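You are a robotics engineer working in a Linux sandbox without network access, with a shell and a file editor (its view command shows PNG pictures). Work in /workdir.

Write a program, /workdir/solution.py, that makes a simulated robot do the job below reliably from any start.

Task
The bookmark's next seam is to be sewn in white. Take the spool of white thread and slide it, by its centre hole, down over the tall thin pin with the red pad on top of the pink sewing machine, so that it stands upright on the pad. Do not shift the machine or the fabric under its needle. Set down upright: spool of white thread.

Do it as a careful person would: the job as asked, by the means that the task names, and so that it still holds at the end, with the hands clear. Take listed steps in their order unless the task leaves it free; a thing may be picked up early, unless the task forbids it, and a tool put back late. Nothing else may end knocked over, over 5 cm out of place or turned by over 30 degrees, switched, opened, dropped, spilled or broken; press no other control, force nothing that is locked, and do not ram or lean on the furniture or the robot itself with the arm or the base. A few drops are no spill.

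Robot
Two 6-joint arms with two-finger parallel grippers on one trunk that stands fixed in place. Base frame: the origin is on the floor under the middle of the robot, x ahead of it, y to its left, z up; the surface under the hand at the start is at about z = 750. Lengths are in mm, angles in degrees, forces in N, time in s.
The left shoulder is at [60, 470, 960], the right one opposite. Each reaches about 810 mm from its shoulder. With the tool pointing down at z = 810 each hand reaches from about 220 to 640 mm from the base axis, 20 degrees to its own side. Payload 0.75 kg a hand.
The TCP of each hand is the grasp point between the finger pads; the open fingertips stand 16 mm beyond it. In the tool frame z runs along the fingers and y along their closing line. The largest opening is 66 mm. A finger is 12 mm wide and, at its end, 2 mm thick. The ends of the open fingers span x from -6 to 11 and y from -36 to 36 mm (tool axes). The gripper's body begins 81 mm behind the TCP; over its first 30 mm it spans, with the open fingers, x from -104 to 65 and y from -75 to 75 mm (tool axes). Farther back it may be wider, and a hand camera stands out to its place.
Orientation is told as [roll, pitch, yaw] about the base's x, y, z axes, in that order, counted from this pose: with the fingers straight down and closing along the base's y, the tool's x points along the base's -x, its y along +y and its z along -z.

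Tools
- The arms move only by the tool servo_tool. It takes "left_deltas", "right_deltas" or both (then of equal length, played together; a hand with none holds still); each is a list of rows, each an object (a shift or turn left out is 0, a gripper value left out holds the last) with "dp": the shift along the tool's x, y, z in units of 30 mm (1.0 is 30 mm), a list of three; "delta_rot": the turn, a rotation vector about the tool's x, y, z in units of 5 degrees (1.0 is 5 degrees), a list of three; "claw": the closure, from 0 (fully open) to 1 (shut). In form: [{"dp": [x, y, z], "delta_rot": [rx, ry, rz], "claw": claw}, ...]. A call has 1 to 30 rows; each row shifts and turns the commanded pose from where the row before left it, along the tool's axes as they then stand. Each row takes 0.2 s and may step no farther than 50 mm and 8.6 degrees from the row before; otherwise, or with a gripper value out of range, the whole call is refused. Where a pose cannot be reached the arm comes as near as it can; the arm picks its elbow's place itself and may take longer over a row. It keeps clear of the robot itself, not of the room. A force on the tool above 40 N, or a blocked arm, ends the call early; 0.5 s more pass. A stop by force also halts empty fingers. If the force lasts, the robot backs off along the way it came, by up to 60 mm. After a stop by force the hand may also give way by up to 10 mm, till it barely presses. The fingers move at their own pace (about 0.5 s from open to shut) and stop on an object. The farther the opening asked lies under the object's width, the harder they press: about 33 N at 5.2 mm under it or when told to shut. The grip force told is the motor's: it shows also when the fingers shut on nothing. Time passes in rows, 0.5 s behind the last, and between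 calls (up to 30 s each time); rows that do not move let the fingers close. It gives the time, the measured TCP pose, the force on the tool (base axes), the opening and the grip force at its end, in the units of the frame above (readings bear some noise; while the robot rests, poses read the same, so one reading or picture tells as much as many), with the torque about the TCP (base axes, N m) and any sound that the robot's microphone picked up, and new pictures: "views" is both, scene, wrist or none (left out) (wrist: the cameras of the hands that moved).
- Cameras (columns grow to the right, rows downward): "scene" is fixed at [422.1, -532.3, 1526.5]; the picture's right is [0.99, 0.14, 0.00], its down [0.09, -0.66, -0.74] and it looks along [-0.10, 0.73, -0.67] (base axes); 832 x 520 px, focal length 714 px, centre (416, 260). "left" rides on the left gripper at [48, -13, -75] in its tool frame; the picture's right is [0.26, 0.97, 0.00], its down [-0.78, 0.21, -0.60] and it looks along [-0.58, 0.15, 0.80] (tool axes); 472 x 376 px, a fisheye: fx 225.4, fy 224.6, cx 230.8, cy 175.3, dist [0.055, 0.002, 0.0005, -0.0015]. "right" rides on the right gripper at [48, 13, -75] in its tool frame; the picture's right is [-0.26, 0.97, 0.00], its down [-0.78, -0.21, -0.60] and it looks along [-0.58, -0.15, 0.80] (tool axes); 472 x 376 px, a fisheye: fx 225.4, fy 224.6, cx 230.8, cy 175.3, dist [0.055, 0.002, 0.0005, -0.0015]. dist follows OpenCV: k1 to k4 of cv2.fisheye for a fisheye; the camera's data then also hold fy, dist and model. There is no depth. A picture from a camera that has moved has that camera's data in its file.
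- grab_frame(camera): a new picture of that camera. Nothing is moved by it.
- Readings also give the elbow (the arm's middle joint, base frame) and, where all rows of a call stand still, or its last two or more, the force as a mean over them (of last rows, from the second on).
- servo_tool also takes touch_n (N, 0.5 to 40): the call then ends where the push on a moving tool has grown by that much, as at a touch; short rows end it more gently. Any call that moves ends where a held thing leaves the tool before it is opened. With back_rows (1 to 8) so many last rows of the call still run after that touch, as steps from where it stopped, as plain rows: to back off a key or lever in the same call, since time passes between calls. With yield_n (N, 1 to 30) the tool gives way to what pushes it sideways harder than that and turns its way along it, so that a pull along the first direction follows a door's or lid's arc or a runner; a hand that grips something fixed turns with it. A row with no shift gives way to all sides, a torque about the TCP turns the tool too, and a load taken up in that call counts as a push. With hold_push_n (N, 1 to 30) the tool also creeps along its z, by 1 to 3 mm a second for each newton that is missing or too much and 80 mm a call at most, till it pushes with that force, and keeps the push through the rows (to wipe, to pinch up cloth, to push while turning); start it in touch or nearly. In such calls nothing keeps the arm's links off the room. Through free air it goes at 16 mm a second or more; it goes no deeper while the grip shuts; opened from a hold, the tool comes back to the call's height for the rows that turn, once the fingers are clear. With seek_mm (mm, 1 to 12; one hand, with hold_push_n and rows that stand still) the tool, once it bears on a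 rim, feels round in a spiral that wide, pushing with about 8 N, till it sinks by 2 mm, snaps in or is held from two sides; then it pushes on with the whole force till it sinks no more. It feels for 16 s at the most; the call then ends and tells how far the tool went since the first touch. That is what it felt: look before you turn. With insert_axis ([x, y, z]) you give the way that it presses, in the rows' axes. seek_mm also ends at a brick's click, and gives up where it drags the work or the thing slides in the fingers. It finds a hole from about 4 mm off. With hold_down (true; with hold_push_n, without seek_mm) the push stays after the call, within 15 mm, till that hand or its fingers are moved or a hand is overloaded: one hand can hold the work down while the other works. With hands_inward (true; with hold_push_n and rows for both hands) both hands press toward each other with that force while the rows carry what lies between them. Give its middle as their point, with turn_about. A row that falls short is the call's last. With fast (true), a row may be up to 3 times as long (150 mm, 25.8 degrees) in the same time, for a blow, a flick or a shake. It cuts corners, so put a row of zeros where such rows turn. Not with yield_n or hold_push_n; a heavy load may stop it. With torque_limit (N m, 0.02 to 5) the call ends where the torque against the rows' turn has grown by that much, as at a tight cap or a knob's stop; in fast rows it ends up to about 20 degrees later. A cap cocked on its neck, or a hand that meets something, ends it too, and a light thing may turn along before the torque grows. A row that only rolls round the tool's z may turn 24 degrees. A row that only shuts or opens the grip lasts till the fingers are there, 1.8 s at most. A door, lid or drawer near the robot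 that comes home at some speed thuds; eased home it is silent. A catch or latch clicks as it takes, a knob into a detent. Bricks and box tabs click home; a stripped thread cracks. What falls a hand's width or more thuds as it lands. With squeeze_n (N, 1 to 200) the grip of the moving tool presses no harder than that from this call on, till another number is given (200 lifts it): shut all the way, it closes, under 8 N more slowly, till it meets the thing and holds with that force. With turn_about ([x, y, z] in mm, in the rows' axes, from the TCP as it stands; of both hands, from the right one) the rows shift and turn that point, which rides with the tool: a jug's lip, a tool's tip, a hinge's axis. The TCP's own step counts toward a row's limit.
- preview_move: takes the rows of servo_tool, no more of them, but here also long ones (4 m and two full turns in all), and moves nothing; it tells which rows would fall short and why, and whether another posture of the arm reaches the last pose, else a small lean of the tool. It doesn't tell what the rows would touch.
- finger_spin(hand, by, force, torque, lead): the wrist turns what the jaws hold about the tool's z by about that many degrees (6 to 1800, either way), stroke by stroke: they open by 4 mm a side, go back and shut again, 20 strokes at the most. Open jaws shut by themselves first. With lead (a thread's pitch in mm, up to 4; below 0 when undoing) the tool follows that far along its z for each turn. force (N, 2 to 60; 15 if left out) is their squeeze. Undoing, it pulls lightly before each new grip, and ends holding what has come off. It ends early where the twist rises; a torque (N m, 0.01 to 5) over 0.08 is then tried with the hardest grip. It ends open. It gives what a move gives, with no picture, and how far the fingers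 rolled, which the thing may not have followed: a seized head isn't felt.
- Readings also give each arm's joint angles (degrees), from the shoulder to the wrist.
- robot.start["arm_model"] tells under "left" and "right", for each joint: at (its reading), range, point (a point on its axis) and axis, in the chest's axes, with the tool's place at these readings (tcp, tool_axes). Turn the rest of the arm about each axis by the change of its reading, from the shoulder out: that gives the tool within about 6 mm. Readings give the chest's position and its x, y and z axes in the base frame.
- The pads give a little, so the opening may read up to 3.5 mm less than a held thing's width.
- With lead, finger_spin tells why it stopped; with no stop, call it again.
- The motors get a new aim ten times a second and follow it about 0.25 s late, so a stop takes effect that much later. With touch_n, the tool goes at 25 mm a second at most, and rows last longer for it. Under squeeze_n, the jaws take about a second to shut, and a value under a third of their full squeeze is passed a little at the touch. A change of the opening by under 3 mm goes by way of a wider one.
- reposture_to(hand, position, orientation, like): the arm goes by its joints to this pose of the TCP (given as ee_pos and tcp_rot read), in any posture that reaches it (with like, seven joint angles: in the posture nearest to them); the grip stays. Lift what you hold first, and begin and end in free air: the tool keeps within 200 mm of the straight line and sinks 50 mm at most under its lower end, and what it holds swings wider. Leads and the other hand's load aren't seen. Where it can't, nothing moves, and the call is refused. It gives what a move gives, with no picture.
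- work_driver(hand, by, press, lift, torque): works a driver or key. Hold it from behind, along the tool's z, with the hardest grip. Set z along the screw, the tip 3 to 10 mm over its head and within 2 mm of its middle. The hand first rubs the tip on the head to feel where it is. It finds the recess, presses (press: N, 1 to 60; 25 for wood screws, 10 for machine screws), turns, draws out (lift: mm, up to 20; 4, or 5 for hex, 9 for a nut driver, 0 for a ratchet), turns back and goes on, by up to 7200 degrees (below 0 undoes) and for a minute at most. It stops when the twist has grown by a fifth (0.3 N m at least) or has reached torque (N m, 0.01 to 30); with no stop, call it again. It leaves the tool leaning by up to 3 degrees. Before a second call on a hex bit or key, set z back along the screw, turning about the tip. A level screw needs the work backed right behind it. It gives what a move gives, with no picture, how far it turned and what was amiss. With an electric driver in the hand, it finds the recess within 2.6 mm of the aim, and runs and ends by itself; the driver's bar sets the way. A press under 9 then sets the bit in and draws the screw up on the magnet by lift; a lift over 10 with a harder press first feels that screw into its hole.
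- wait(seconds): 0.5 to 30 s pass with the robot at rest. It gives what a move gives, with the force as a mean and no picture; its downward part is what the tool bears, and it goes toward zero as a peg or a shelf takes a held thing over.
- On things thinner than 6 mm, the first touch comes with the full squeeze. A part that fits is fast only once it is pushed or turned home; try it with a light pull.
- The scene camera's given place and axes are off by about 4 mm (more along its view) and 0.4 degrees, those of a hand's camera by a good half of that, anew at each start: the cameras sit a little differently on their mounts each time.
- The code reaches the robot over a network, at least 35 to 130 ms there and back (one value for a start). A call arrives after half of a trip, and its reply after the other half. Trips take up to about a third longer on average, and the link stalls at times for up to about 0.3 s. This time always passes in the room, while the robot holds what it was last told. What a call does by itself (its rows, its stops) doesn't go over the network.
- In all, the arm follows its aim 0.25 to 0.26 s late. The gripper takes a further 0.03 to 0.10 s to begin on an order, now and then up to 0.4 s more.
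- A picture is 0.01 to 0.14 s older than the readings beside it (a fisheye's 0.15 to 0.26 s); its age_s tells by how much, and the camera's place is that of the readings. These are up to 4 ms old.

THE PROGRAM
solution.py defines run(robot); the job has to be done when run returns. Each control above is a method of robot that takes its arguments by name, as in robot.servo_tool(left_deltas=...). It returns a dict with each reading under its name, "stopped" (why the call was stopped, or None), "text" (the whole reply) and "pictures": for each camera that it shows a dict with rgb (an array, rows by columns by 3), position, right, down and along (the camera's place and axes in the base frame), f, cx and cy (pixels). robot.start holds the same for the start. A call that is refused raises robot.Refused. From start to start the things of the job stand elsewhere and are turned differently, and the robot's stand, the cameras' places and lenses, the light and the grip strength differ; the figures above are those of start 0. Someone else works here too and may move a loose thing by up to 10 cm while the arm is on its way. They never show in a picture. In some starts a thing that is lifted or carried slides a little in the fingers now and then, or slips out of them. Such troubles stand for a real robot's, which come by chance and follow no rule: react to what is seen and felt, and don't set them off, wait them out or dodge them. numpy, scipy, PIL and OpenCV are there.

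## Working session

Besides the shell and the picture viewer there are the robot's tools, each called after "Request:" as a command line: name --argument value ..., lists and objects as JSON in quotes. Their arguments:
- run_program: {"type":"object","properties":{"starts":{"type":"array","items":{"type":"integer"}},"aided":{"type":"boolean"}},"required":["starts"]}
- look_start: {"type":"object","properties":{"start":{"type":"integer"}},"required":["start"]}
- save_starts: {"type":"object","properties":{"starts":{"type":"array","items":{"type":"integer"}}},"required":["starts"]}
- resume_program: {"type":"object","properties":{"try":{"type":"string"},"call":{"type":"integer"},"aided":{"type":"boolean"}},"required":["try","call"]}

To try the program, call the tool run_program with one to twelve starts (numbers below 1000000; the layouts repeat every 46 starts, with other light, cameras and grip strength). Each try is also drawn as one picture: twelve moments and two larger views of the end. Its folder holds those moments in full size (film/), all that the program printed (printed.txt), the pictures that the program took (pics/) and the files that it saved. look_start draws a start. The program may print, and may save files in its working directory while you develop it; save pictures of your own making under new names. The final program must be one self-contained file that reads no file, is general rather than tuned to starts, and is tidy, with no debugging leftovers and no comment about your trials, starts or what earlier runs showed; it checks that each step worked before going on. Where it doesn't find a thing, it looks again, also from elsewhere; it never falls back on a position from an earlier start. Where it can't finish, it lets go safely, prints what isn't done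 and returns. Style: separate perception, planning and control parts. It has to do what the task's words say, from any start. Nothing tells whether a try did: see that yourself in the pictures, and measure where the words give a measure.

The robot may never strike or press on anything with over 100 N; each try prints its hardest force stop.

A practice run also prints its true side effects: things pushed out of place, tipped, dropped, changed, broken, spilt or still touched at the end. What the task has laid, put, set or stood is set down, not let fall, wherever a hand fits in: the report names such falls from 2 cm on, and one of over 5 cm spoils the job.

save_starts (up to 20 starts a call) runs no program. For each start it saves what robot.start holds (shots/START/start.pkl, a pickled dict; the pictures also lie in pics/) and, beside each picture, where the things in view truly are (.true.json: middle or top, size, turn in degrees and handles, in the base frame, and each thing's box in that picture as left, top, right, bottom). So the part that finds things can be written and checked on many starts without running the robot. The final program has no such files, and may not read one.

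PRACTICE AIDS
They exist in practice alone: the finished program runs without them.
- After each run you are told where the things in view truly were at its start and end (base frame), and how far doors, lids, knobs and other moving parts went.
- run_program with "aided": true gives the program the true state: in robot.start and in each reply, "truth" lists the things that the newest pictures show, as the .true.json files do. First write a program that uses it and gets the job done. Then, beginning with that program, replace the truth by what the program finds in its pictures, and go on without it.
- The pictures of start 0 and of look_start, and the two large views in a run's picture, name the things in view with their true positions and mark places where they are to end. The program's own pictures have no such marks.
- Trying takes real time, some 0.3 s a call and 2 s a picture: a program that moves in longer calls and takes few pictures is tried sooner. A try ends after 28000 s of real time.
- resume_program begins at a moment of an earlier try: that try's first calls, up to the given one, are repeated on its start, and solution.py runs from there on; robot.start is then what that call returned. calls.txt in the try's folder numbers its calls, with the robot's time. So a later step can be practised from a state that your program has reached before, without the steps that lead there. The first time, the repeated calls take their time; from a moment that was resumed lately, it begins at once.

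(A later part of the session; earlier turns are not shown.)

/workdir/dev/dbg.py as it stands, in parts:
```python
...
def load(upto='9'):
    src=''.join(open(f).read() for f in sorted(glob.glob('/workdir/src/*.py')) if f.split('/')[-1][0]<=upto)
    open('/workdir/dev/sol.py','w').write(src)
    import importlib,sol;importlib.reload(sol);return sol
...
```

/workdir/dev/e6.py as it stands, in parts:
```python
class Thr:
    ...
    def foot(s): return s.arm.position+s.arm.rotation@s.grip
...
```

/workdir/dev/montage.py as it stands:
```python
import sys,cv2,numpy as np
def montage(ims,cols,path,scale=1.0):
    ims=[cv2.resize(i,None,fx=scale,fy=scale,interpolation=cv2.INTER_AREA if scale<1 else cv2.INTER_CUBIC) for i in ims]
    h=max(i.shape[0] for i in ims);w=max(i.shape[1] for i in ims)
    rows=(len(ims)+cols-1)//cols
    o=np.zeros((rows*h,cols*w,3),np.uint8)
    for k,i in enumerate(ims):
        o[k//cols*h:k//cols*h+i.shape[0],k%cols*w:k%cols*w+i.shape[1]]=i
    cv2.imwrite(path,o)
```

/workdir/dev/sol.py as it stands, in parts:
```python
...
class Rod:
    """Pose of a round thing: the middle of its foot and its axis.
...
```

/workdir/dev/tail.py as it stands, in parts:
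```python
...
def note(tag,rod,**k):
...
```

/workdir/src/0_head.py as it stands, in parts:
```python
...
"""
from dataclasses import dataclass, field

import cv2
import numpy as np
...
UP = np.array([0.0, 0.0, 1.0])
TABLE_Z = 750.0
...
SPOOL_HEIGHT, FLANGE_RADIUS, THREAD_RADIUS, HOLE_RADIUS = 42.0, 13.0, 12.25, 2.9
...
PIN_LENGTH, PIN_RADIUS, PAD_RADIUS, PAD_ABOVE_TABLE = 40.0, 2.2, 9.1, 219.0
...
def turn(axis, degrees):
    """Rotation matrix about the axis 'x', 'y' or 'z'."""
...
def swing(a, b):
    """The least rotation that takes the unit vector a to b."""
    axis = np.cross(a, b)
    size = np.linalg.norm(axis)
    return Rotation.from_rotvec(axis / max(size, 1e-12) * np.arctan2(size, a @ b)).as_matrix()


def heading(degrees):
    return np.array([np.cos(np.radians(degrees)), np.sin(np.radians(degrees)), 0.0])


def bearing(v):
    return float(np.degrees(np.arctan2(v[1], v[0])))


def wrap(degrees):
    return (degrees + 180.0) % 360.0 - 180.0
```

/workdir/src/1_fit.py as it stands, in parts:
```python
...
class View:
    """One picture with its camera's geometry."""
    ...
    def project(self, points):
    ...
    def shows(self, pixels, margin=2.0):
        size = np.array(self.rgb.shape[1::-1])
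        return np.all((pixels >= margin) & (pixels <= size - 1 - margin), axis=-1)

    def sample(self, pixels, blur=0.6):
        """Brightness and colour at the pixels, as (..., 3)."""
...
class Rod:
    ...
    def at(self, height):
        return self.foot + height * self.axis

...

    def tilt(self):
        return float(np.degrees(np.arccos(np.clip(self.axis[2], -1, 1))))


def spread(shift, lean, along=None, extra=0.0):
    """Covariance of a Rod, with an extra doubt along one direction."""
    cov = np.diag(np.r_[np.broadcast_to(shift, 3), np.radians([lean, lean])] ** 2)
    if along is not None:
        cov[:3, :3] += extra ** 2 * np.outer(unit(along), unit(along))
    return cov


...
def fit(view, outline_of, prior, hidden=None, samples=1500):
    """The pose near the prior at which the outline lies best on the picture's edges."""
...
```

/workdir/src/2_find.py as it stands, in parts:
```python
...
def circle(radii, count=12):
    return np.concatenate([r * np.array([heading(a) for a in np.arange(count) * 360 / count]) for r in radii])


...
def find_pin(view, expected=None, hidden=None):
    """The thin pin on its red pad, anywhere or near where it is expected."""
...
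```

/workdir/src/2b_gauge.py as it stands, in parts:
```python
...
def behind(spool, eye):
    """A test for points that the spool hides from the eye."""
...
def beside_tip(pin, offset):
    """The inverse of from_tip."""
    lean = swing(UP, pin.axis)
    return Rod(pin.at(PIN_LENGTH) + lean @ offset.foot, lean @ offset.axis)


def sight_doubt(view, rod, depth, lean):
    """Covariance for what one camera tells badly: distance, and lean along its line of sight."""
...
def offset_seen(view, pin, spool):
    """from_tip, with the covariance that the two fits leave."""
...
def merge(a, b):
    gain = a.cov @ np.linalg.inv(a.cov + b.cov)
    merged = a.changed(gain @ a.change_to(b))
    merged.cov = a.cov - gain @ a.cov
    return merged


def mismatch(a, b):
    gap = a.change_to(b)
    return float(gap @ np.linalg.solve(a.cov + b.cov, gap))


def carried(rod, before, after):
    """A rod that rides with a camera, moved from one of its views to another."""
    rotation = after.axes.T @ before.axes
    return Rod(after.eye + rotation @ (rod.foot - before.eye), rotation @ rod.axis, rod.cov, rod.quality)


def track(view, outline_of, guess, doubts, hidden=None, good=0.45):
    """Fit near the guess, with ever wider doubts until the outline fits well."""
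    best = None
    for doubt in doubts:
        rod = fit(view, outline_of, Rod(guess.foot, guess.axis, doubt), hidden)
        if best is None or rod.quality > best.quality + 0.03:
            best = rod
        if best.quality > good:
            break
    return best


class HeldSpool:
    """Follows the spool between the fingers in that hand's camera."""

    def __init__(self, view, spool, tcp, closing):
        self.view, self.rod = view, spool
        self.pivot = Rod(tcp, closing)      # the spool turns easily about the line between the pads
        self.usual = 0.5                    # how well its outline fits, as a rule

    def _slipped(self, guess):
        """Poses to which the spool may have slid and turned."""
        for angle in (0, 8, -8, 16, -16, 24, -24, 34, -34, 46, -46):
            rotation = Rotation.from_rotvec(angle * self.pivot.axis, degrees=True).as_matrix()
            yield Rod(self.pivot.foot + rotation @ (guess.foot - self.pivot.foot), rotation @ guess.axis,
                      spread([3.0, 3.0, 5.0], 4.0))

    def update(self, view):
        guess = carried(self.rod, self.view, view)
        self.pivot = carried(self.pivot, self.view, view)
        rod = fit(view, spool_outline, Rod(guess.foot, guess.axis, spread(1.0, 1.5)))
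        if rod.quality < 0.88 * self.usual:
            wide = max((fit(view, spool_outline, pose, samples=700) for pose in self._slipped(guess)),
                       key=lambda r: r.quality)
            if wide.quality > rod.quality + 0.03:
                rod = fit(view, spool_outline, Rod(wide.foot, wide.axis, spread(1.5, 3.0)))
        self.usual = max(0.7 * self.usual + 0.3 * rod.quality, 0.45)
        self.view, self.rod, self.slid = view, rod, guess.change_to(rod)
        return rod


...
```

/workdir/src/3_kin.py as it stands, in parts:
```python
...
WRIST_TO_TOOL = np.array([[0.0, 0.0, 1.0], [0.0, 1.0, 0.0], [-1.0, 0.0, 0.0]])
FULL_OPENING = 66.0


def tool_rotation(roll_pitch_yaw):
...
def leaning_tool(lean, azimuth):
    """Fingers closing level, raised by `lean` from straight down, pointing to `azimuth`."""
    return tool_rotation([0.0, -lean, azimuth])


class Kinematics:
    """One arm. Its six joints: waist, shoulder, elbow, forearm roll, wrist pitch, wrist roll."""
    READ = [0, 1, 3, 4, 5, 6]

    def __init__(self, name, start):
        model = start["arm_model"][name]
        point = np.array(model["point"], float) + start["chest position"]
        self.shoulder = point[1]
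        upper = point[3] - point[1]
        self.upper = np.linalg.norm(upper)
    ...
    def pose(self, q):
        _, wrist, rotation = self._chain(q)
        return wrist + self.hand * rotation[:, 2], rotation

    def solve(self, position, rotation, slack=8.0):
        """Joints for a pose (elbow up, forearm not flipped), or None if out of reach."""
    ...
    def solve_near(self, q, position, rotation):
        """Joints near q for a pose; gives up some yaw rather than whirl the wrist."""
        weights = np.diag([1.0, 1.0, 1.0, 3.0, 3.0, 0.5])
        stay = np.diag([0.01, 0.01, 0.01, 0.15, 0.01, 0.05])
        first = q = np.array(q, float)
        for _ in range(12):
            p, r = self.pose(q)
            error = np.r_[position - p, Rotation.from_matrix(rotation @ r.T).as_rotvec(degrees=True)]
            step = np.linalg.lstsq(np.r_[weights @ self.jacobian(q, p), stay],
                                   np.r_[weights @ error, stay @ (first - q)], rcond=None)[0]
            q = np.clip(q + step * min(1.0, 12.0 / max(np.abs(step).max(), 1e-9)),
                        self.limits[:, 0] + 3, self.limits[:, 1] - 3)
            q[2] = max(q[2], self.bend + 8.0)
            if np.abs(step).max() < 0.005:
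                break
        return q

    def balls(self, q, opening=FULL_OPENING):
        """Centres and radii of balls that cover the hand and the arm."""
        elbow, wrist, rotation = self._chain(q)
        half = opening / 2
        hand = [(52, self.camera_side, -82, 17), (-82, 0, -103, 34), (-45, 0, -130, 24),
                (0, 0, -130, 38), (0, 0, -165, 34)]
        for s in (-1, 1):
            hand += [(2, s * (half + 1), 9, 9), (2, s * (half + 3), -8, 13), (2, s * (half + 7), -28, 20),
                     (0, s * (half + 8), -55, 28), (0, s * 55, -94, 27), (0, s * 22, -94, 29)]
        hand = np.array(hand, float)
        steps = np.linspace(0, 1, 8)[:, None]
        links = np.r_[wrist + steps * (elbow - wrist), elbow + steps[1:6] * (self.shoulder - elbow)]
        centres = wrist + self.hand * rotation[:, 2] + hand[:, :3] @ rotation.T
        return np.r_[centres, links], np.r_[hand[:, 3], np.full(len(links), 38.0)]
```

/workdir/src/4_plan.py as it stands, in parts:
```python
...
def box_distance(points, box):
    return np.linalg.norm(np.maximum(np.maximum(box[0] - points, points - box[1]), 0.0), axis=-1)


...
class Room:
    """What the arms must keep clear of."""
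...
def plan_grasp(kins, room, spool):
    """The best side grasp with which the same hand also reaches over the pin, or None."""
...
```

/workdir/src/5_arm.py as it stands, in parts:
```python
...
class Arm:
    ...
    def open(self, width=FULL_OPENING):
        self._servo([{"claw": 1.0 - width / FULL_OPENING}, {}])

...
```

View /workdir/runs/009_start3/film.png

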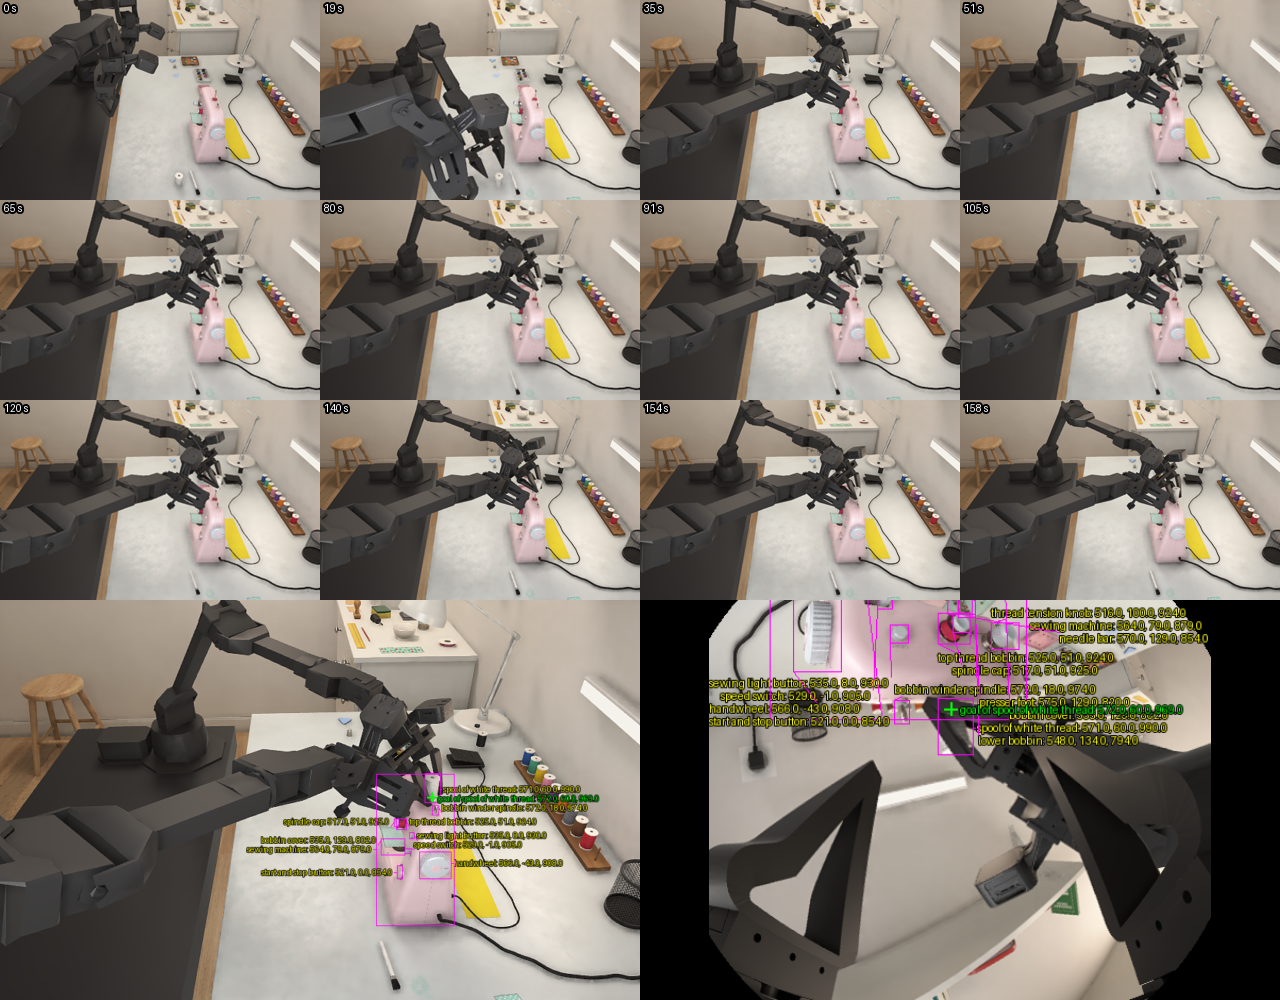

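```bash
cd /workdir; cat > dev/cov.py <<'EOF'
from dbg import *
S=load('5')
from multiprocessing import Pool
def one(s):
    st=pickle.load(open(f'/workdir/shots/{s}/start.pkl','rb'))
    T={t['name']:t for t in json.load(open(f'/workdir/shots/{s}/pics/000_scene.true.json'))['things']}
    if 'spool pin' not in T or 'spool of white thread' not in T: return s,None
    pin=T['spool pin'];sp=np.array(T['spool of white thread']['centre'])
    room=S.Room(np.array(pin['top']),pin['yaw']+180)
    kins={n:S.Kinematics(n,st) for n in('left','right')}
    t0=time.time()
    g=S.plan_grasp(kins,room,S.Rod(np.r_[sp[:2],750.]))
    dt=time.time()-t0
    out=''
    for a in range(0,360,45):
        p=np.r_[sp[:2],750.]+80*S.heading(a)
        loc=(p-room.pad)@S.turn('z',room.heading)
        if p[0]<195 or S.box_distance(loc,S.MACHINE)<18: out+='.';continue
        h=S.plan_grasp(kins,room,S.Rod(p));out+='X' if h is None else h.hand[0]
    return s,f"pin {pin['top'][:2]} sp {sp[:2]} "+('NONE' if g is None else f"{g.hand} L{g.lean:.0f} az{g.azimuth:.0f} w{g.opening:.0f} c{g.cost:.1f}")+f' {out} {dt:.1f}s'
with Pool(2) as P:
    for s,r in P.imap(one,range(46)): print(s,r)
EOF
cd dev; python cov.py
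```

```text
0 pin [522.0, 10.0] sp [372. -13.] left L50 az-57 w66 c0.4 .llllllX 0.3s
1 pin [522.0, 60.0] sp [ 264. -126.] left L50 az-111 w66 c2.0 lllX.Xll 0.3s
2 pin [522.0, 60.0] sp [375. -41.] left L50 az-58 w66 c0.0 .Xlllllr 0.2s
3 pin [572.0, 60.0] sp [ 438. -116.] left L50 az-57 w66 c0.5 X.llllXX 0.1s
4 pin [472.0, 10.0] sp [332. -18.] left L50 az-61 w66 c0.0 ..lrrll. 0.3s
5 pin [522.0, 10.0] sp [392. -92.] right L55 az49 w66 c0.9 ..llllrr 0.3s
6 pin [472.0, 60.0] sp [335. -17.] left L50 az-61 w66 c0.0 ..lllllr 0.3s
7 pin [522.0, 10.0] sp [ 394. -201.] right L55 az39 w66 c0.9 rrrllrrr 0.2s
8 pin [472.0, 60.0] sp [ 288. -108.] left L50 az-88 w66 c1.1 rrllXrll 0.3s
9 pin [522.0, 60.0] sp [317. -69.] left L50 az-64 w66 c0.0 llllllll 0.2s
10 pin [572.0, 60.0] sp [ 384. -145.] left L50 az-62 w66 c0.5 XlllllXX 0.1s
11 pin [522.0, 60.0] sp [225. -91.] left L50 az-134 w48 c5.4 lll...rl 0.3s
12 pin [522.0, 10.0] sp [ 300. -171.] left L50 az-79 w66 c0.9 llllrrrr 0.3s
13 pin [522.0, 110.0] sp [383. -39.] left L50 az-58 w66 c0.0 X.llllll 0.1s
14 pin [572.0, 10.0] sp [399. -30.] left L55 az-56 w66 c1.9 lllllllr 0.2s
15 pin [522.0, 10.0] sp [ 323. -141.] left L50 az-67 w66 c0.4 rllllrrr 0.3s
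16 pin [522.0, 110.0] sp [369.  52.] left L50 az-54 w66 c0.0 .lllllll 0.2s
17 pin [522.0, 60.0] sp [367. -30.] left L50 az-58 w66 c0.0 .llllllr 0.2s
18 pin [522.0, 60.0] sp [327. -68.] left L50 az-64 w66 c0.0 llllllll 0.3s
19 pin [522.0, 60.0] sp [271. -38.] left L50 az-97 w66 c1.9 llll.lll 0.3s
20 pin [572.0, 60.0] sp [421. -78.] left L50 az-57 w66 c0.5 XllllllX 0.1s
21 pin [522.0, 60.0] sp [ 354. -151.] left L50 az-65 w66 c0.0 rlllllrr 0.2s
22 pin [522.0, 60.0] sp [ 287. -147.] left L50 az-90 w66 c1.0 llllXrrr 0.2s
23 pin [472.0, 60.0] sp [301.  21.] left L50 az-72 w66 c0.8 Xllllrll 0.3s
24 pin [522.0, 60.0] sp [315. -10.] left L50 az-62 w66 c0.0 llllllll 0.2s
25 pin [522.0, 60.0] sp [386. -15.] left L50 az-56 w66 c0.0 ..lllllr 0.2s
26 pin [522.0, 60.0] sp [311.  36.] left L50 az-60 w66 c0.0 llllllll 0.2s
27 pin [522.0, 60.0] sp [236. -52.] left L50 az-131 w66 c3.6 lll...ll 0.3s
28 pin [522.0, 10.0] sp [ 373. -100.] left L50 az-61 w66 c0.4 .Xlllllr 0.2s
29 pin [472.0, 10.0] sp [273. -32.] left L50 az-97 w66 c1.6 rlrX.rll 0.4s
30 pin [522.0, 110.0] sp [ 346. -106.] left L50 az-64 w66 c0.0 llllllll 0.1s
31 pin [522.0, 60.0] sp [321.  -6.] left L50 az-61 w66 c0.0 llllllll 0.3s
32 pin [572.0, 10.0] sp [ 299. -120.] left L55 az-78 w66 c2.4 llllllll 0.2s
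33 pin [622.0, 60.0] sp [305. -41.] left L55 az-74 w66 c2.8 llllllll 0.1s
34 pin [522.0, 60.0] sp [280. -24.] left L50 az-96 w66 c1.6 llllXlll 0.2s
35 pin [522.0, 10.0] sp [203. -70.] NONE llX...Xl 0.3s
36 pin [447.0, -291.0] sp [ 233. -106.] NONE rrr...XX 0.1s
37 pin [572.0, 60.0] sp [246.   0.] left L50 az-118 w66 c3.2 lll...ll 0.2s
38 pin [472.0, 110.0] sp [ 235. -106.] left L45 az-123 w66 c4.8 lll...rl 0.2s
39 pin [572.0, 10.0] sp [ 379. -168.] left L55 az-63 w66 c1.9 rllllrrr 0.1s
40 pin [522.0, 110.0] sp [341. -30.] left L50 az-61 w66 c0.0 llllllll 0.2s
41 pin [522.0, 60.0] sp [249.  23.] left L50 az-117 w66 c2.7 lll...ll 0.2s
42 pin [482.0, -327.0] sp [ 276. -158.] right L45 az95 w66 c3.6 rrrrXXrr 0.2s
43 pin [472.0, 60.0] sp [306. -51.] left L50 az-65 w66 c0.4 rllrlllr 0.3s
44 pin [522.0, 60.0] sp [ 386. -107.] left L50 az-61 w66 c0.0 r.llllrr 0.2s
45 pin [472.0, 60.0] sp [331.  40.] left L50 az-58 w66 c0.0 ..llrll. 0.3s
```

```bash
cd /workdir; python - <<'EOF'
import pickle
r=pickle.load(open('runs/009_start3/log.pkl','rb'))['rec']
for n,k,x in r[:8]:
    print(n,list(x.keys())[:30] if n=='grab_frame' else '')
import numpy as np
for i,(n,k,x) in enumerate(r[:40]):
    if n=='grab_frame' and 'left' in x['pictures'] and 'left_ee_pos' in x: print(x['left_ee_pos'],r[i-1][2]['left_ee_pos'])
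EOF
cd dev; python - <<'EOF'
from dbg import *
ims=[cv2.imread(f'/workdir/shots/{s}/pics/000_scene.png') for s in (0,5,11,24,27,30,35,36,38,42,47,55)]
montage(ims,4,'/workdir/view/a.png',0.5)
EOF
```

```text
start 
reposture_to 
reposture_to 
grab_frame ['stopped', 'text', 'taken', 'truth', 'pictures']
servo_tool 
servo_tool 
servo_tool 
grab_frame ['stopped', 'text', 'taken', 'truth', 'pictures']
```

View /workdir/view/a.png

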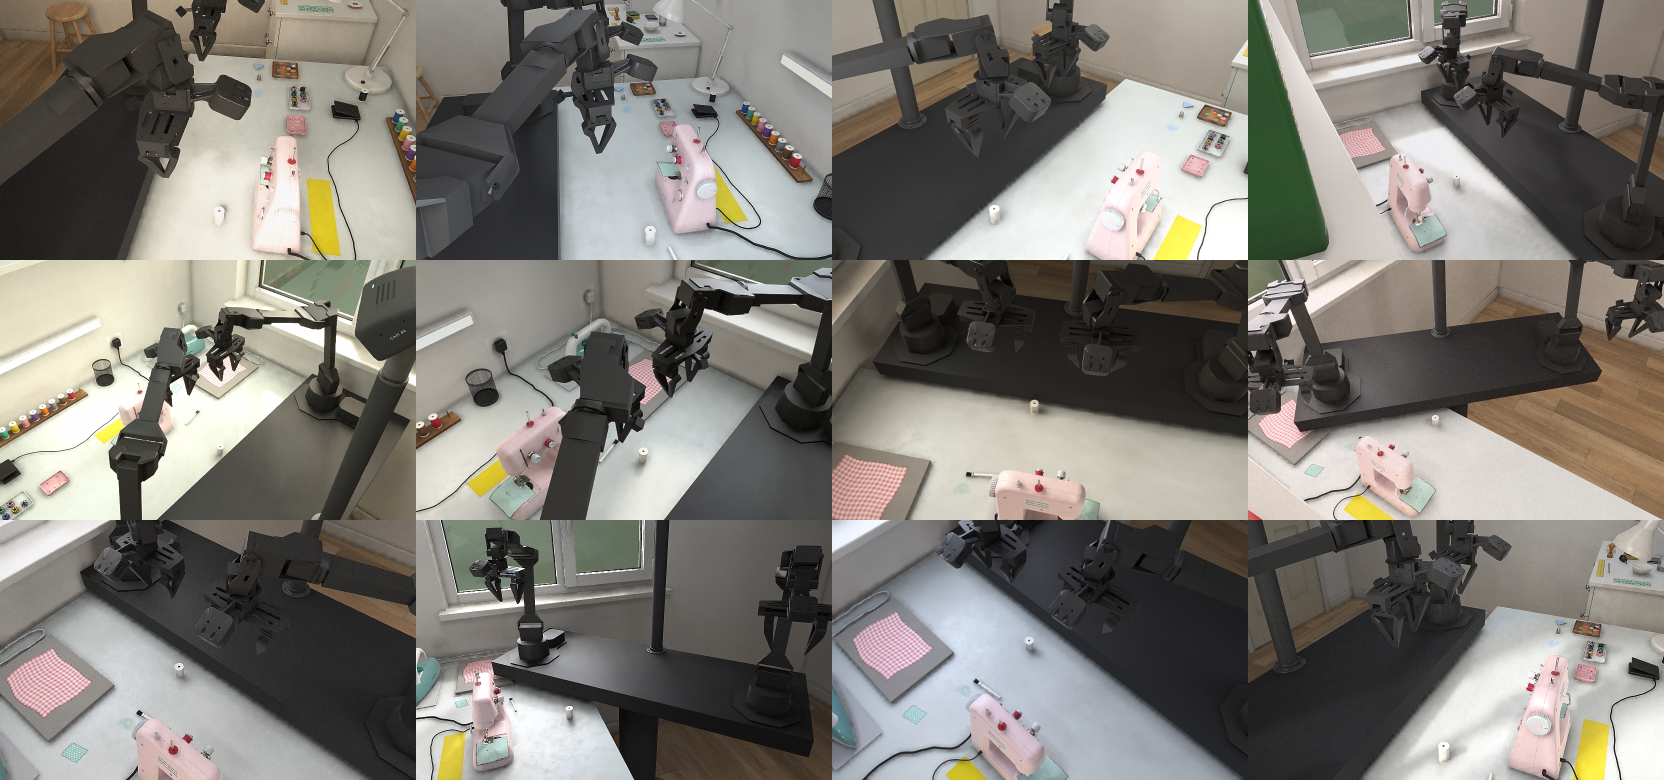

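```bash
cd /workdir; python - <<'EOF'
p='/workdir/src/1_fit.py';t=open(p).read()
t=t.replace('''    def tilt(self):
        return float(np.degrees(np.arccos(np.clip(self.axis[2], -1, 1))))
''','''    def placed(self, position, rotation):
        """This pose, given in a tool's frame, in the base frame."""
        return Rod(position + rotation @ self.foot, rotation @ self.axis, quality=self.quality)

    def within(self, position, rotation):
        """The inverse of placed."""
        return self.placed(-rotation.T @ position, rotation.T)

    def lies(self):
        return abs(self.axis[2]) < 0.5
''')
open(p,'w').write(t)

p='/workdir/src/2b_gauge.py';t=open(p).read()
a=t.index("def carried");b=t.index("def track")
t=t[:a]+t[b:]
a=t.index("class HeldSpool")
t=t[:a]+'''def find_held_spool(view, guess, tcp, closing, usual):
    """The spool between the fingers; it may have slid, or turned about the line between the pads."""
    spool = fit(view, spool_outline, Rod(guess.foot, guess.axis, spread(1.2, 2.0)))
    if spool.quality > 0.88 * usual:
        return spool
    turns = [Rotation.from_rotvec(angle * closing, degrees=True).as_matrix()
             for angle in (0, 8, -8, 16, -16, 24, -24, 34, -34, 46, -46)]
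    poses = [Rod(tcp + r @ (guess.foot - tcp), r @ guess.axis, spread([3.0, 3.0, 5.0], 4.0)) for r in turns]
    slid = max((fit(view, spool_outline, pose, samples=700) for pose in poses), key=lambda rod: rod.quality)
    if slid.quality < spool.quality + 0.03:
        return spool
    return fit(view, spool_outline, Rod(slid.foot, slid.axis, spread(1.5, 3.0)))


class PinGauge:
    """Measures the spool against the pin in each camera and merges the results."""

    def __init__(self, expected, scene_pin):
        self.expected = expected
        self.first_pins = {} if scene_pin is None else {"scene": scene_pin}

    def _pin(self, name, view, spool, doubt):
        """The pin in this camera, sought afresh around where the camera first saw it."""
        hidden = behind(spool, view.eye) if spool is not None else None
        if name in self.first_pins:
            first = self.first_pins[name]
            pin = fit(view, pin_outline, Rod(first.foot, first.axis, doubt), hidden)
            if pin.quality > 0.28:
                return pin
        pin = find_pin(view, self.expected, hidden)
        if pin is not None:
            self.first_pins.setdefault(name, pin)
        return pin

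    def measure(self, hand_view, spool, other_views):
        """The pose from the pin's tip of the spool that the hand's camera shows, or None."""
        pin = self._pin("hand", hand_view, spool, spread(2.5, 1.2))
        if pin is None:
            return None
        offset = offset_seen(hand_view, pin, spool)
        note("  hand", offset, pin=pin, spool=spool, view=hand_view)  #DBG
        for name, view in other_views.items():
            first = self.first_pins.get(name)
            pin = self._pin(name, view, first and beside_tip(first, offset), spread(0.6, 0.25))
            if pin is None:
                note("  " + name, None, view=view)  #DBG
                continue
            guess = beside_tip(pin, offset)
            guess.cov = 2.0 * offset.cov + sight_doubt(view, guess, 0.015, 1.5) + spread(0.5, 0.5)
            spool = fit(view, spool_outline, guess)
            seen = offset_seen(view, pin, spool)
            note("  " + name, seen, pin=pin, spool=spool, view=view, chi=mismatch(offset, seen))  #DBG
            if spool.quality > 0.25 and mismatch(offset, seen) < 30.0:
                offset = merge(offset, seen)
        note("fused", offset)  #DBG
        return offset


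'''
open(p,'w').write(t)

p='/workdir/src/2_find.py';t=open(p).read()
t+='''def clutter(view, spot):
    """How far the picture around a spot on the table is from bare, pale table top."""
    pixels = view.project(spot + circle([8.0, 16.0, 24.0, 32.0, 40.0], 24))
    if not view.shows(pixels).all():
        return 1.0
    planes = view.sample(pixels, 1.0)
    level = np.median(planes[:, 0])
    return float(np.abs(planes - np.median(planes, 0)).max() / (level + 1.0) + (level < 100.0))


'''
open(p,'w').write(t)

p='/workdir/src/3_kin.py';t=open(p).read()
t=t.replace('''        hand = np.array(hand, float)
''','''        if opening < 35.0:
            hand.append((8, 0, 7, 22))      # the spool
        hand = np.array(hand, float)
''')
open(p,'w').write(t)
EOF
cat > src/4_plan.py <<'EOF'
# ----------------------------------------------------------------------------
# Planning: grasps, the watching hand's place and routes
# ----------------------------------------------------------------------------

GRIP_HEIGHT = 26.0          # of the TCP above a standing spool's foot
CARRY_Z = TABLE_Z + PAD_ABOVE_TABLE + PIN_LENGTH + GRIP_HEIGHT + 45.0
LOOK_BACK = 115.0           # from where the hand first looks at the spool, along the fingers
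PLATFORM = (np.array([-260.0, -615.0, 765.0]), np.array([176.0, 615.0, 836.0]))
MACHINE = (np.array([-105.0, -52.0, -219.0]), np.array([135.0, 68.0, 0.0]))
MACHINE_POSTS = (np.array([-48.0, -6.0, 0.0]), np.array([6.0, 6.0, PIN_LENGTH]))


def box_distance(points, box):
    return np.linalg.norm(np.maximum(np.maximum(box[0] - points, points - box[1]), 0.0), axis=-1)


def ball_gap(a, b):
    return float((np.linalg.norm(a[0][:, None] - b[0], axis=-1) - a[1][:, None] - b[1]).min())


@dataclass
class Room:
    """What the arms must keep clear of."""
    pad: np.ndarray
    heading: float

    def clearance(self, balls):
        centres, radii = balls
        local = (centres - self.pad) @ turn("z", self.heading)
        distance = np.min([box_distance(centres, PLATFORM), box_distance(local, MACHINE),
                           box_distance(local, MACHINE_POSTS), centres[:, 2] - TABLE_Z + 15.0], axis=0)
        return float((distance - radii).min())


def facing(kin, point):
    return bearing(point - kin.shoulder)


def around_shoulder(kin, inward, radius, z, lean):
    """Joints for a hand that is swung by `inward` degrees toward the robot's middle."""
    azimuth = -inward * np.sign(kin.shoulder[1])
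    place = np.r_[kin.shoulder[:2], z] + radius * heading(azimuth)
    return kin.solve(place, leaning_tool(lean, azimuth))


def parked(kin):
    """Drawn back on its own side, well above the table."""
    return around_shoulder(kin, 20.0, 290.0, kin.shoulder[2] + 160.0, 20.0)


def lookouts(kin, room):
    """Joints from which the hand's camera overlooks the table, each as low as is safe."""
    for inward, radius in ((55.0, 430.0), (30.0, 380.0), (70.0, 520.0), (5.0, 340.0)):
        for z in (940.0, 1000.0, 1090.0) if room is not None else (1110.0,):
            q = around_shoulder(kin, inward, radius, z, 5.0 + max(z - 940.0, 0.0) / 5.0)
            if q is not None and (room is None or room.clearance(kin.balls(q)) > 50.0):
                yield q
                break


def over_pin(kin, room, lean, height, back=0.0):
    azimuth = facing(kin, room.pad)
    return kin.solve(room.pad + height * UP - back * heading(azimuth), leaning_tool(lean, azimuth))


def upright_pose(grip, foot, azimuth):
    """The tool's pose that stands the spool, held as `grip` in the tool's frame, upright at `foot`."""
    rotation = leaning_tool(grip_lean(grip), azimuth)
    rotation = swing(rotation @ grip.axis, UP) @ rotation
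    return foot - rotation @ grip.foot, rotation


def grip_lean(grip):
    """The lean of the hand at which the held spool is upright."""
    return float(np.degrees(np.arctan2(-grip.axis[0], -grip.axis[2])))


def fingertip_height(grip):
    """How high the fingers end above the held spool's foot."""
    return float(min((np.array([x, 0.0, 16.0]) - grip.foot) @ grip.axis for x in (-6.0, 11.0)))


def plan_staging(kin, room, grip):
    """Joints that hold the spool just short of the pin, or None if it can't be put on as it is held."""
    if not (36.0 < grip_lean(grip) < 66.0 and 0.0 < fingertip_height(grip) < 26.0):
        return None
    azimuth = facing(kin, room.pad)
    above = room.pad + (PIN_LENGTH + 22.0) * UP
    if kin.solve(*upright_pose(grip, above, azimuth), slack=3.0) is None:
        return None
    return kin.solve(*upright_pose(grip, above - 45.0 * heading(azimuth), azimuth))


@dataclass
class Grasp:
    hand: str
    lean: float
    azimuth: float
    opening: float

    def rotation(self):
        return leaning_tool(self.lean, self.azimuth)

    def position(self, spool, back=0.0):
        """Where the TCP grips the spool, or stands `back` short of that."""
        point = spool.at(SPOOL_HEIGHT / 2) + 8.0 * UP if spool.lies() else spool.at(GRIP_HEIGHT)
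        return point - back * self.rotation()[:, 2] + 0.15 * back * UP


def grasp_cost(kin, room, grasp, spool, least_gap=10.0):
    """How awkward a grasp is; infinite where it is out of reach or too near to something."""
    places = [grasp.position(spool, back) for back in (0.0, 60.0, LOOK_BACK)] + [grasp.position(spool) + 60 * UP]
    gaps = []
    for place in places:
        q = kin.solve(place, grasp.rotation(), slack=14.0)
        if q is None:
            return np.inf
        gaps.append(room.clearance(kin.balls(q, grasp.opening)))
        if gaps[-1] < least_gap:
            return np.inf
    wrist = places[0] - kin.hand * grasp.rotation()[:, 2]
    swerve = abs(wrap(grasp.azimuth - facing(kin, wrist)))
    return (swerve / (25.0 if grasp.lean > 40.0 else 100.0) + max(24.0 - min(gaps), 0.0) / 4.0
            + max(np.linalg.norm(wrist - kin.shoulder) - 560.0, 0.0) / 30.0 + (FULL_OPENING - grasp.opening) / 20.0)


def cheapest(options):
    """Of (cost, choice) pairs the best that is possible, else (inf, None)."""
    return min((o for o in options if np.isfinite(o[0])), key=lambda o: o[0], default=(np.inf, None))


def side_grasps(kins, room, spool):
    """(cost, grasp) for the grasps of a standing spool with which the same hand reaches over the pin."""
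    for hand, kin in kins.items():
        for lean in (45.0, 50.0, 55.0):
            q = over_pin(kin, room, lean, PIN_LENGTH + GRIP_HEIGHT + 25.0)
            if q is None:
                continue
            stretch = max(65.0 - q[ELBOW], 0.0) / 10.0 + abs(lean - 50.0) / 8.0
            for swerve in np.arange(-90.0, 91.0, 10.0):
                for opening in (FULL_OPENING, 48.0):
                    grasp = Grasp(hand, lean, facing(kin, spool.foot) + swerve, opening)
                    yield stretch + grasp_cost(kin, room, grasp, spool), grasp


def relay_grasps(kins, room, spool):
    """(cost, grasp) for grasps that serve to stand the spool up at a better spot."""
    if spool.lies():
        leans, azimuths = (-32.0, -40.0, -48.0), bearing(spool.axis) + np.array([0.0, 180.0])
    else:
        leans, azimuths = (-15.0, 0.0, 15.0, 30.0, 45.0), np.arange(-180.0, 180.0, 15.0)
    for hand, lean, azimuth, opening in product(kins, leans, azimuths, (FULL_OPENING, 48.0)):
        grasp = Grasp(hand, lean, azimuth, opening)
        yield grasp_cost(kins[hand], room, grasp, spool, least_gap=0.0), grasp


def plan_grasp(kins, room, spool):
    """A grasp from the side that does for the whole job if there is one, else any grasp, else None."""
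    cost, grasp = (np.inf, None) if spool.lies() else cheapest(side_grasps(kins, room, spool))
    return grasp if cost < 5.0 else cheapest(relay_grasps(kins, room, spool))[1] or grasp


def spots_for_relay(kins, room):
    """(cost, spot) for places on the table before the machine from which a side grasp is easy."""
    for along, front in product((-60.0, -15.0, 30.0, 75.0), (135.0, 165.0, 195.0)):
        spot = room.pad + turn("z", room.heading) @ [along, front, 0.0]
        spot[2] = TABLE_Z
        yield cheapest(side_grasps(kins, room, Rod(spot)))[0], spot


def plan_setting_down(kin, room, grip, spots):
    """(joints, spot): above the best of the (cost, spot) at which this hand can stand the spool; or None."""
    options = []
    for (cost, spot), azimuth in product(spots, np.arange(-180.0, 180.0, 15.0)):
        grasp = Grasp("", grip_lean(grip), azimuth, 48.0)
        q = kin.solve(*upright_pose(grip, spot + 35.0 * UP, azimuth))
        if q is not None:
            options.append((cost + grasp_cost(kin, room, grasp, Rod(spot), least_gap=5.0), (q, spot)))
    return cheapest(options)[1]


def plan_watch(kin, room, holder, lean):
    """Joints at which the free hand's camera sees the pin from near, clear of the holding arm."""
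    heights = (GRIP_HEIGHT, GRIP_HEIGHT + PIN_LENGTH + 25.0)
    busy = [holder.balls(q, 40.0) for h in heights for back in (0.0, 50.0)
            if (q := over_pin(holder, room, lean, h, back)) is not None]
    for back in np.arange(55.0, 260.0, 8.0):
        for watch_lean in (52.0, 58.0, 64.0):
            rise = 0.17 * back + 0.9 * (watch_lean - 52.0) + 50.0
            q = over_pin(kin, room, watch_lean, rise, back)
            if q is None:
                continue
            balls = kin.balls(q)
            if room.clearance(balls) > 22.0 and all(ball_gap(balls, b) > 22.0 for b in busy):
                return q
    return None


def raised(kin, q):
    """The same hand at carrying height, drawn in as far as that needs."""
    position, rotation = kin.pose(q)
    inward = -heading(q[WAIST])
    for draw in (0.0, 40.0, 80.0, 120.0, 180.0):
        place = np.r_[position[:2], max(position[2], CARRY_Z)] + draw * inward
        if kin.solve(place, rotation) is not None:
            for part in (0.25, 0.5, 0.75, 1.0):
                q = kin.solve_near(q, position + part * (place - position), rotation)
            return q
    return parked(kin)


def plan_route(kin, room, start, goal, other, opening):
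    """Joint waypoints from start to goal that keep best clear of the room and the other arm."""
    def clearance(q):
        balls = kin.balls(q, opening)
        return min(room.clearance(balls), ball_gap(balls, other))

    def worst(route):
        return min(clearance(a + t * (b - a)) for a, b in zip([start] + route, route)
                   for t in np.linspace(0, 1, 3 + int(np.abs(b - a).max() / 3)))

    enough = min(30.0, clearance(start) - 3.0, clearance(goal) - 3.0)
    if worst([goal]) >= enough:
        return [goal]
    up, down = raised(kin, start), raised(kin, goal)
    routes = [[up, goal], [down, goal], [up, down, goal], [up, parked(kin), goal], [up, parked(kin), down, goal]]
    return max(routes, key=lambda route: min(worst(route), enough))


EOF
python - <<'EOF'
p='/workdir/src/0_head.py';t=open(p).read()
t=t.replace("from dataclasses import dataclass, field\n","from dataclasses import dataclass, field\nfrom itertools import product\n")
open(p,'w').write(t)
p='/workdir/src/3_kin.py';t=open(p).read()
t=t.replace("FULL_OPENING = 66.0\n","FULL_OPENING = 66.0\nWAIST, SHOULDER, ELBOW, FOREARM_ROLL, WRIST_PITCH, WRIST_ROLL = range(6)\n")
t=t.replace('"""One arm. Its six joints: waist, shoulder, elbow, forearm roll, wrist pitch, wrist roll."""','"""One arm of six joints."""').replace("q[2] = max(q[2], self.bend + 8.0)","q[ELBOW] = max(q[ELBOW], self.bend + 8.0)")
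open(p,'w').write(t)
EOF
cat > dev/cov2.py <<'EOF'
from dbg import *
S=load('5')
for s in (35,36,42,11,38,9,33):
    st=pickle.load(open(f'/workdir/shots/{s}/start.pkl','rb'))
    T={t['name']:t for t in json.load(open(f'/workdir/shots/{s}/pics/000_scene.true.json'))['things']}
    pin=T['spool pin'];sp=np.array(T['spool of white thread']['centre'])
    room=S.Room(np.array(pin['top']),pin['yaw']+180)
    kins={n:S.Kinematics(n,st) for n in('left','right')}
    spool=S.Rod(np.r_[sp[:2],750.]);t0=time.time()
    g=S.plan_grasp(kins,room,spool);print(s,sp,pin['top'],g,round(time.time()-t0,1),S.grasp_cost(kins[g.hand],room,g,spool,0))
    v=S.View(st['pictures']['scene'])
    spots=list(S.spots_for_relay(kins,room));print('  ',[(p[:2].round().tolist(),round(c,1),round(S.clutter(v,p),2)) for c,p in spots],round(time.time()-t0,1))
    grip=spool.within(g.position(spool),g.rotation())
    print('  ',S.grip_lean(grip),S.fingertip_height(grip),S.plan_setting_down(kins[g.hand],room,grip,spots),round(time.time()-t0,1))
    print('  ',[[k.pose(q)[0].round().tolist() for q in S.lookouts(k,room)] for k in kins.values()],len(list(S.lookouts(kins['left'],None))))
EOF
cd dev; python cov2.py
```

```text
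35 [203. -70. 771.] [522.0, 10.0, 969.0] Grasp(hand='right', lean=30.0, azimuth=np.float64(-180.0), opening=66.0) 0.3 3.404685318893736
   [([387.0, -50.0], np.float64(0.4), 0.66), ([357.0, -50.0], np.float64(0.4), 0.02), ([327.0, -50.0], np.float64(0.4), 0.03), ([387.0, -5.0], np.float64(0.4), 0.72), ([357.0, -5.0], np.float64(0.4), 0.6), ([327.0, -5.0], np.float64(0.4), 0.03), ([387.0, 40.0], np.float64(0.4), 0.66), ([357.0, 40.0], np.float64(0.4), 0.37), ([327.0, 40.0], np.float64(0.4), 0.03), ([387.0, 85.0], np.float64(0.4), 0.32), ([357.0, 85.0], np.float64(0.4), 0.02), ([327.0, 85.0], np.float64(0.4), 0.03)] 2.6
   29.999999999999996 6.643593539448935 (array([60.16, 32.33, 98.93, -0.25, 18.74,  0.38]), array([327.,  -5., 750.])) 2.8
   [[[307.0, 118.0, 940.0], [389.0, 280.0, 940.0], [238.0, -19.0, 940.0], [399.0, 440.0, 940.0]], [[307.0, -118.0, 940.0], [389.0, -280.0, 940.0], [238.0, 19.0, 940.0], [399.0, -440.0, 940.0]]] 4
36 [ 233. -106.  771.] [447.0, -291.0, 969.0] Grasp(hand='right', lean=-15.0, azimuth=np.float64(15.0), opening=66.0) 0.3 0.48813963732523974
   [([309.0, -238.0], np.float64(5.9), 0.44), ([288.0, -217.0], inf, 0.06), ([267.0, -196.0], inf, 0.13), ([341.0, -206.0], np.float64(3.7), 0.38), ([320.0, -185.0], np.float64(3.6), 0.02), ([299.0, -164.0], np.float64(3.4), 0.04), ([373.0, -174.0], np.float64(1.8), 0.04), ([352.0, -153.0], np.float64(0.6), 0.04), ([330.0, -132.0], np.float64(0.0), 0.03), ([405.0, -143.0], np.float64(1.7), 0.03), ([383.0, -121.0], np.float64(0.6), 0.04), ([362.0, -100.0], np.float64(0.0), 0.02)] 1.2
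   -15.000000000000002 8.992272508759779 (array([50.2 , 45.54, 68.76,  1.36, 80.65,  4.8 ]), array([ 362.15, -100.08,  750.  ])) 1.5
   [[[307.0, 118.0, 940.0], [389.0, 280.0, 940.0], [238.0, -19.0, 940.0], [399.0, 440.0, 940.0]], [[307.0, -118.0, 940.0], [389.0, -280.0, 1090.0], [238.0, 19.0, 940.0], [399.0, -440.0, 1090.0]]] 4
42 [ 276. -158.  771.] [482.0, -327.0, 969.0] Grasp(hand='right', lean=45.0, azimuth=np.float64(95.32968208901946), opening=66.0) 0.1 3.015267381684874
   [([344.0, -274.0], np.float64(3.5), 0.03), ([323.0, -253.0], np.float64(4.2), 0.08), ([302.0, -232.0], np.float64(2.7), 0.19), ([376.0, -242.0], np.float64(1.5), 0.03), ([355.0, -221.0], np.float64(0.7), 0.07), ([334.0, -200.0], np.float64(0.6), 0.1), ([408.0, -210.0], np.float64(1.6), 0.05), ([387.0, -189.0], np.float64(0.6), 0.05), ([365.0, -168.0], np.float64(0.0), 0.08), ([440.0, -179.0], np.float64(1.7), 0.04), ([418.0, -157.0], np.float64(0.6), 0.05), ([397.0, -136.0], np.float64(0.0), 0.05)] 1.2
   45.00000000000001 6.908116907963268 (array([ 44.63,  24.34, 124.48,  -1.09, -13.83,   0.8 ]), array([ 397.15, -136.08,  750.  ])) 1.4
   [[[307.0, 118.0, 940.0], [389.0, 280.0, 940.0], [238.0, -19.0, 940.0], [399.0, 440.0, 940.0]], [[307.0, -118.0, 940.0], [389.0, -280.0, 1090.0], [238.0, 19.0, 940.0], [399.0, -440.0, 1090.0]]] 4
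11 [225. -91. 771.] [522.0, 60.0, 969.0] Grasp(hand='right', lean=-15.0, azimuth=np.float64(-15.0), opening=66.0) 0.3 0.810615689201105
   [([387.0, 0.0], np.float64(0.0), 0.02), ([357.0, 0.0], np.float64(0.0), 0.02), ([327.0, 0.0], np.float64(0.0), 0.02), ([387.0, 45.0], np.float64(0.0), 0.02), ([357.0, 45.0], np.float64(0.0), 0.03), ([327.0, 45.0], np.float64(0.0), 0.04), ([387.0, 90.0], np.float64(0.0), 0.02), ([357.0, 90.0], np.float64(0.0), 0.04), ([327.0, 90.0], np.float64(0.0), 0.03), ([387.0, 135.0], np.float64(0.0), 0.04), ([357.0, 135.0], np.float64(0.0), 0.04), ([327.0, 135.0], np.float64(0.0), 0.04)] 2.3
   -15.000000000000002 8.992272508759779 (array([ 65.56,  51.56,  57.07, -14.39,  77.15, -65.51]), array([327.,   0., 750.])) 2.4
   [[[307.0, 118.0, 940.0], [389.0, 280.0, 940.0], [238.0, -19.0, 940.0], [399.0, 440.0, 940.0]], [[307.0, -118.0, 940.0], [389.0, -280.0, 940.0], [238.0, 19.0, 940.0], [399.0, -440.0, 940.0]]] 4
38 [ 235. -106.  771.] [472.0, 110.0, 969.0] Grasp(hand='left', lean=45.0, azimuth=np.float64(-123.11207059992479), opening=66.0) 0.1 4.206832927750874
   [([337.0, 50.0], np.float64(0.0), 0.66), ([307.0, 50.0], np.float64(0.6), 0.05), ([277.0, 50.0], np.float64(2.1), 0.05), ([337.0, 95.0], np.float64(0.0), 0.42), ([307.0, 95.0], np.float64(0.6), 0.04), ([277.0, 95.0], np.float64(3.0), 0.05), ([337.0, 140.0], np.float64(0.0), 0.15), ([307.0, 140.0], np.float64(1.0), 0.05), ([277.0, 140.0], np.float64(2.4), 0.06), ([337.0, 185.0], np.float64(0.0), 1.0), ([307.0, 185.0], np.float64(1.3), 0.05), ([277.0, 185.0], np.float64(2.9), 0.04)] 1.2
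   45.0 6.908116907963226 (array([-46.3 ,  16.75, 141.17,  -2.35, -22.94,   1.25]), array([337., 185., 750.])) 1.5
   [[[307.0, 118.0, 1000.0], [389.0, 280.0, 1090.0], [238.0, -19.0, 940.0], [399.0, 440.0, 940.0]], [[307.0, -118.0, 940.0], [389.0, -280.0, 940.0], [238.0, 19.0, 940.0], [399.0, -440.0, 940.0]]] 4
9 [317. -69. 771.] [522.0, 60.0, 969.0] Grasp(hand='left', lean=50.0, azimuth=np.float64(-64.49045865337632), opening=66.0) 0.2 0.0
   [([387.0, 0.0], np.float64(0.0), 0.02), ([357.0, 0.0], np.float64(0.0), 0.09), ([327.0, 0.0], np.float64(0.0), 0.14), ([387.0, 45.0], np.float64(0.0), 0.03), ([357.0, 45.0], np.float64(0.0), 0.02), ([327.0, 45.0], np.float64(0.0), 0.04), ([387.0, 90.0], np.float64(0.0), 0.13), ([357.0, 90.0], np.float64(0.0), 0.04), ([327.0, 90.0], np.float64(0.0), 0.03), ([387.0, 135.0], np.float64(0.0), 0.19), ([357.0, 135.0], np.float64(0.0), 0.03), ([327.0, 135.0], np.float64(0.0), 0.04)] 2.2
   50.00000000000001 7.288909370706556 (array([-60.53,  32.3 , 111.56,  -1.7 , -13.86,   1.31]), array([327.,   0., 750.])) 2.4
   [[[306.0, 118.0, 940.0], [389.0, 280.0, 940.0], [238.0, -19.0, 940.0], [399.0, 440.0, 940.0]], [[306.0, -118.0, 940.0], [389.0, -280.0, 940.0], [238.0, 19.0, 940.0], [399.0, -440.0, 940.0]]] 4
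33 [305. -41. 771.] [622.0, 60.0, 969.0] Grasp(hand='left', lean=55.0, azimuth=np.float64(-74.39800238666471), opening=66.0) 0.1 0.5602465082896788
   [([487.0, 0.0], np.float64(2.3), 0.06), ([457.0, 0.0], np.float64(2.3), 0.03), ([427.0, 0.0], np.float64(2.3), 0.03), ([487.0, 45.0], np.float64(2.3), 0.05), ([457.0, 45.0], np.float64(2.3), 0.05), ([427.0, 45.0], np.float64(2.3), 0.03), ([487.0, 90.0], np.float64(2.3), 0.05), ([457.0, 90.0], np.float64(2.3), 0.04), ([427.0, 90.0], np.float64(2.3), 0.04), ([487.0, 135.0], np.float64(2.3), 0.07), ([457.0, 135.0], np.float64(2.3), 0.04), ([427.0, 135.0], np.float64(2.3), 0.04)] 0.9
   54.99999999999999 7.81210453120432 (array([-44.83,  40.38,  98.02,   0.59, -13.4 ,  -0.48]), array([487.,  45., 750.])) 1.1
   [[[307.0, 118.0, 940.0], [389.0, 280.0, 940.0], [238.0, -19.0, 940.0], [399.0, 440.0, 940.0]], [[307.0, -118.0, 940.0], [389.0, -280.0, 940.0], [238.0, 19.0, 940.0], [399.0, -440.0, 940.0]]] 4
```

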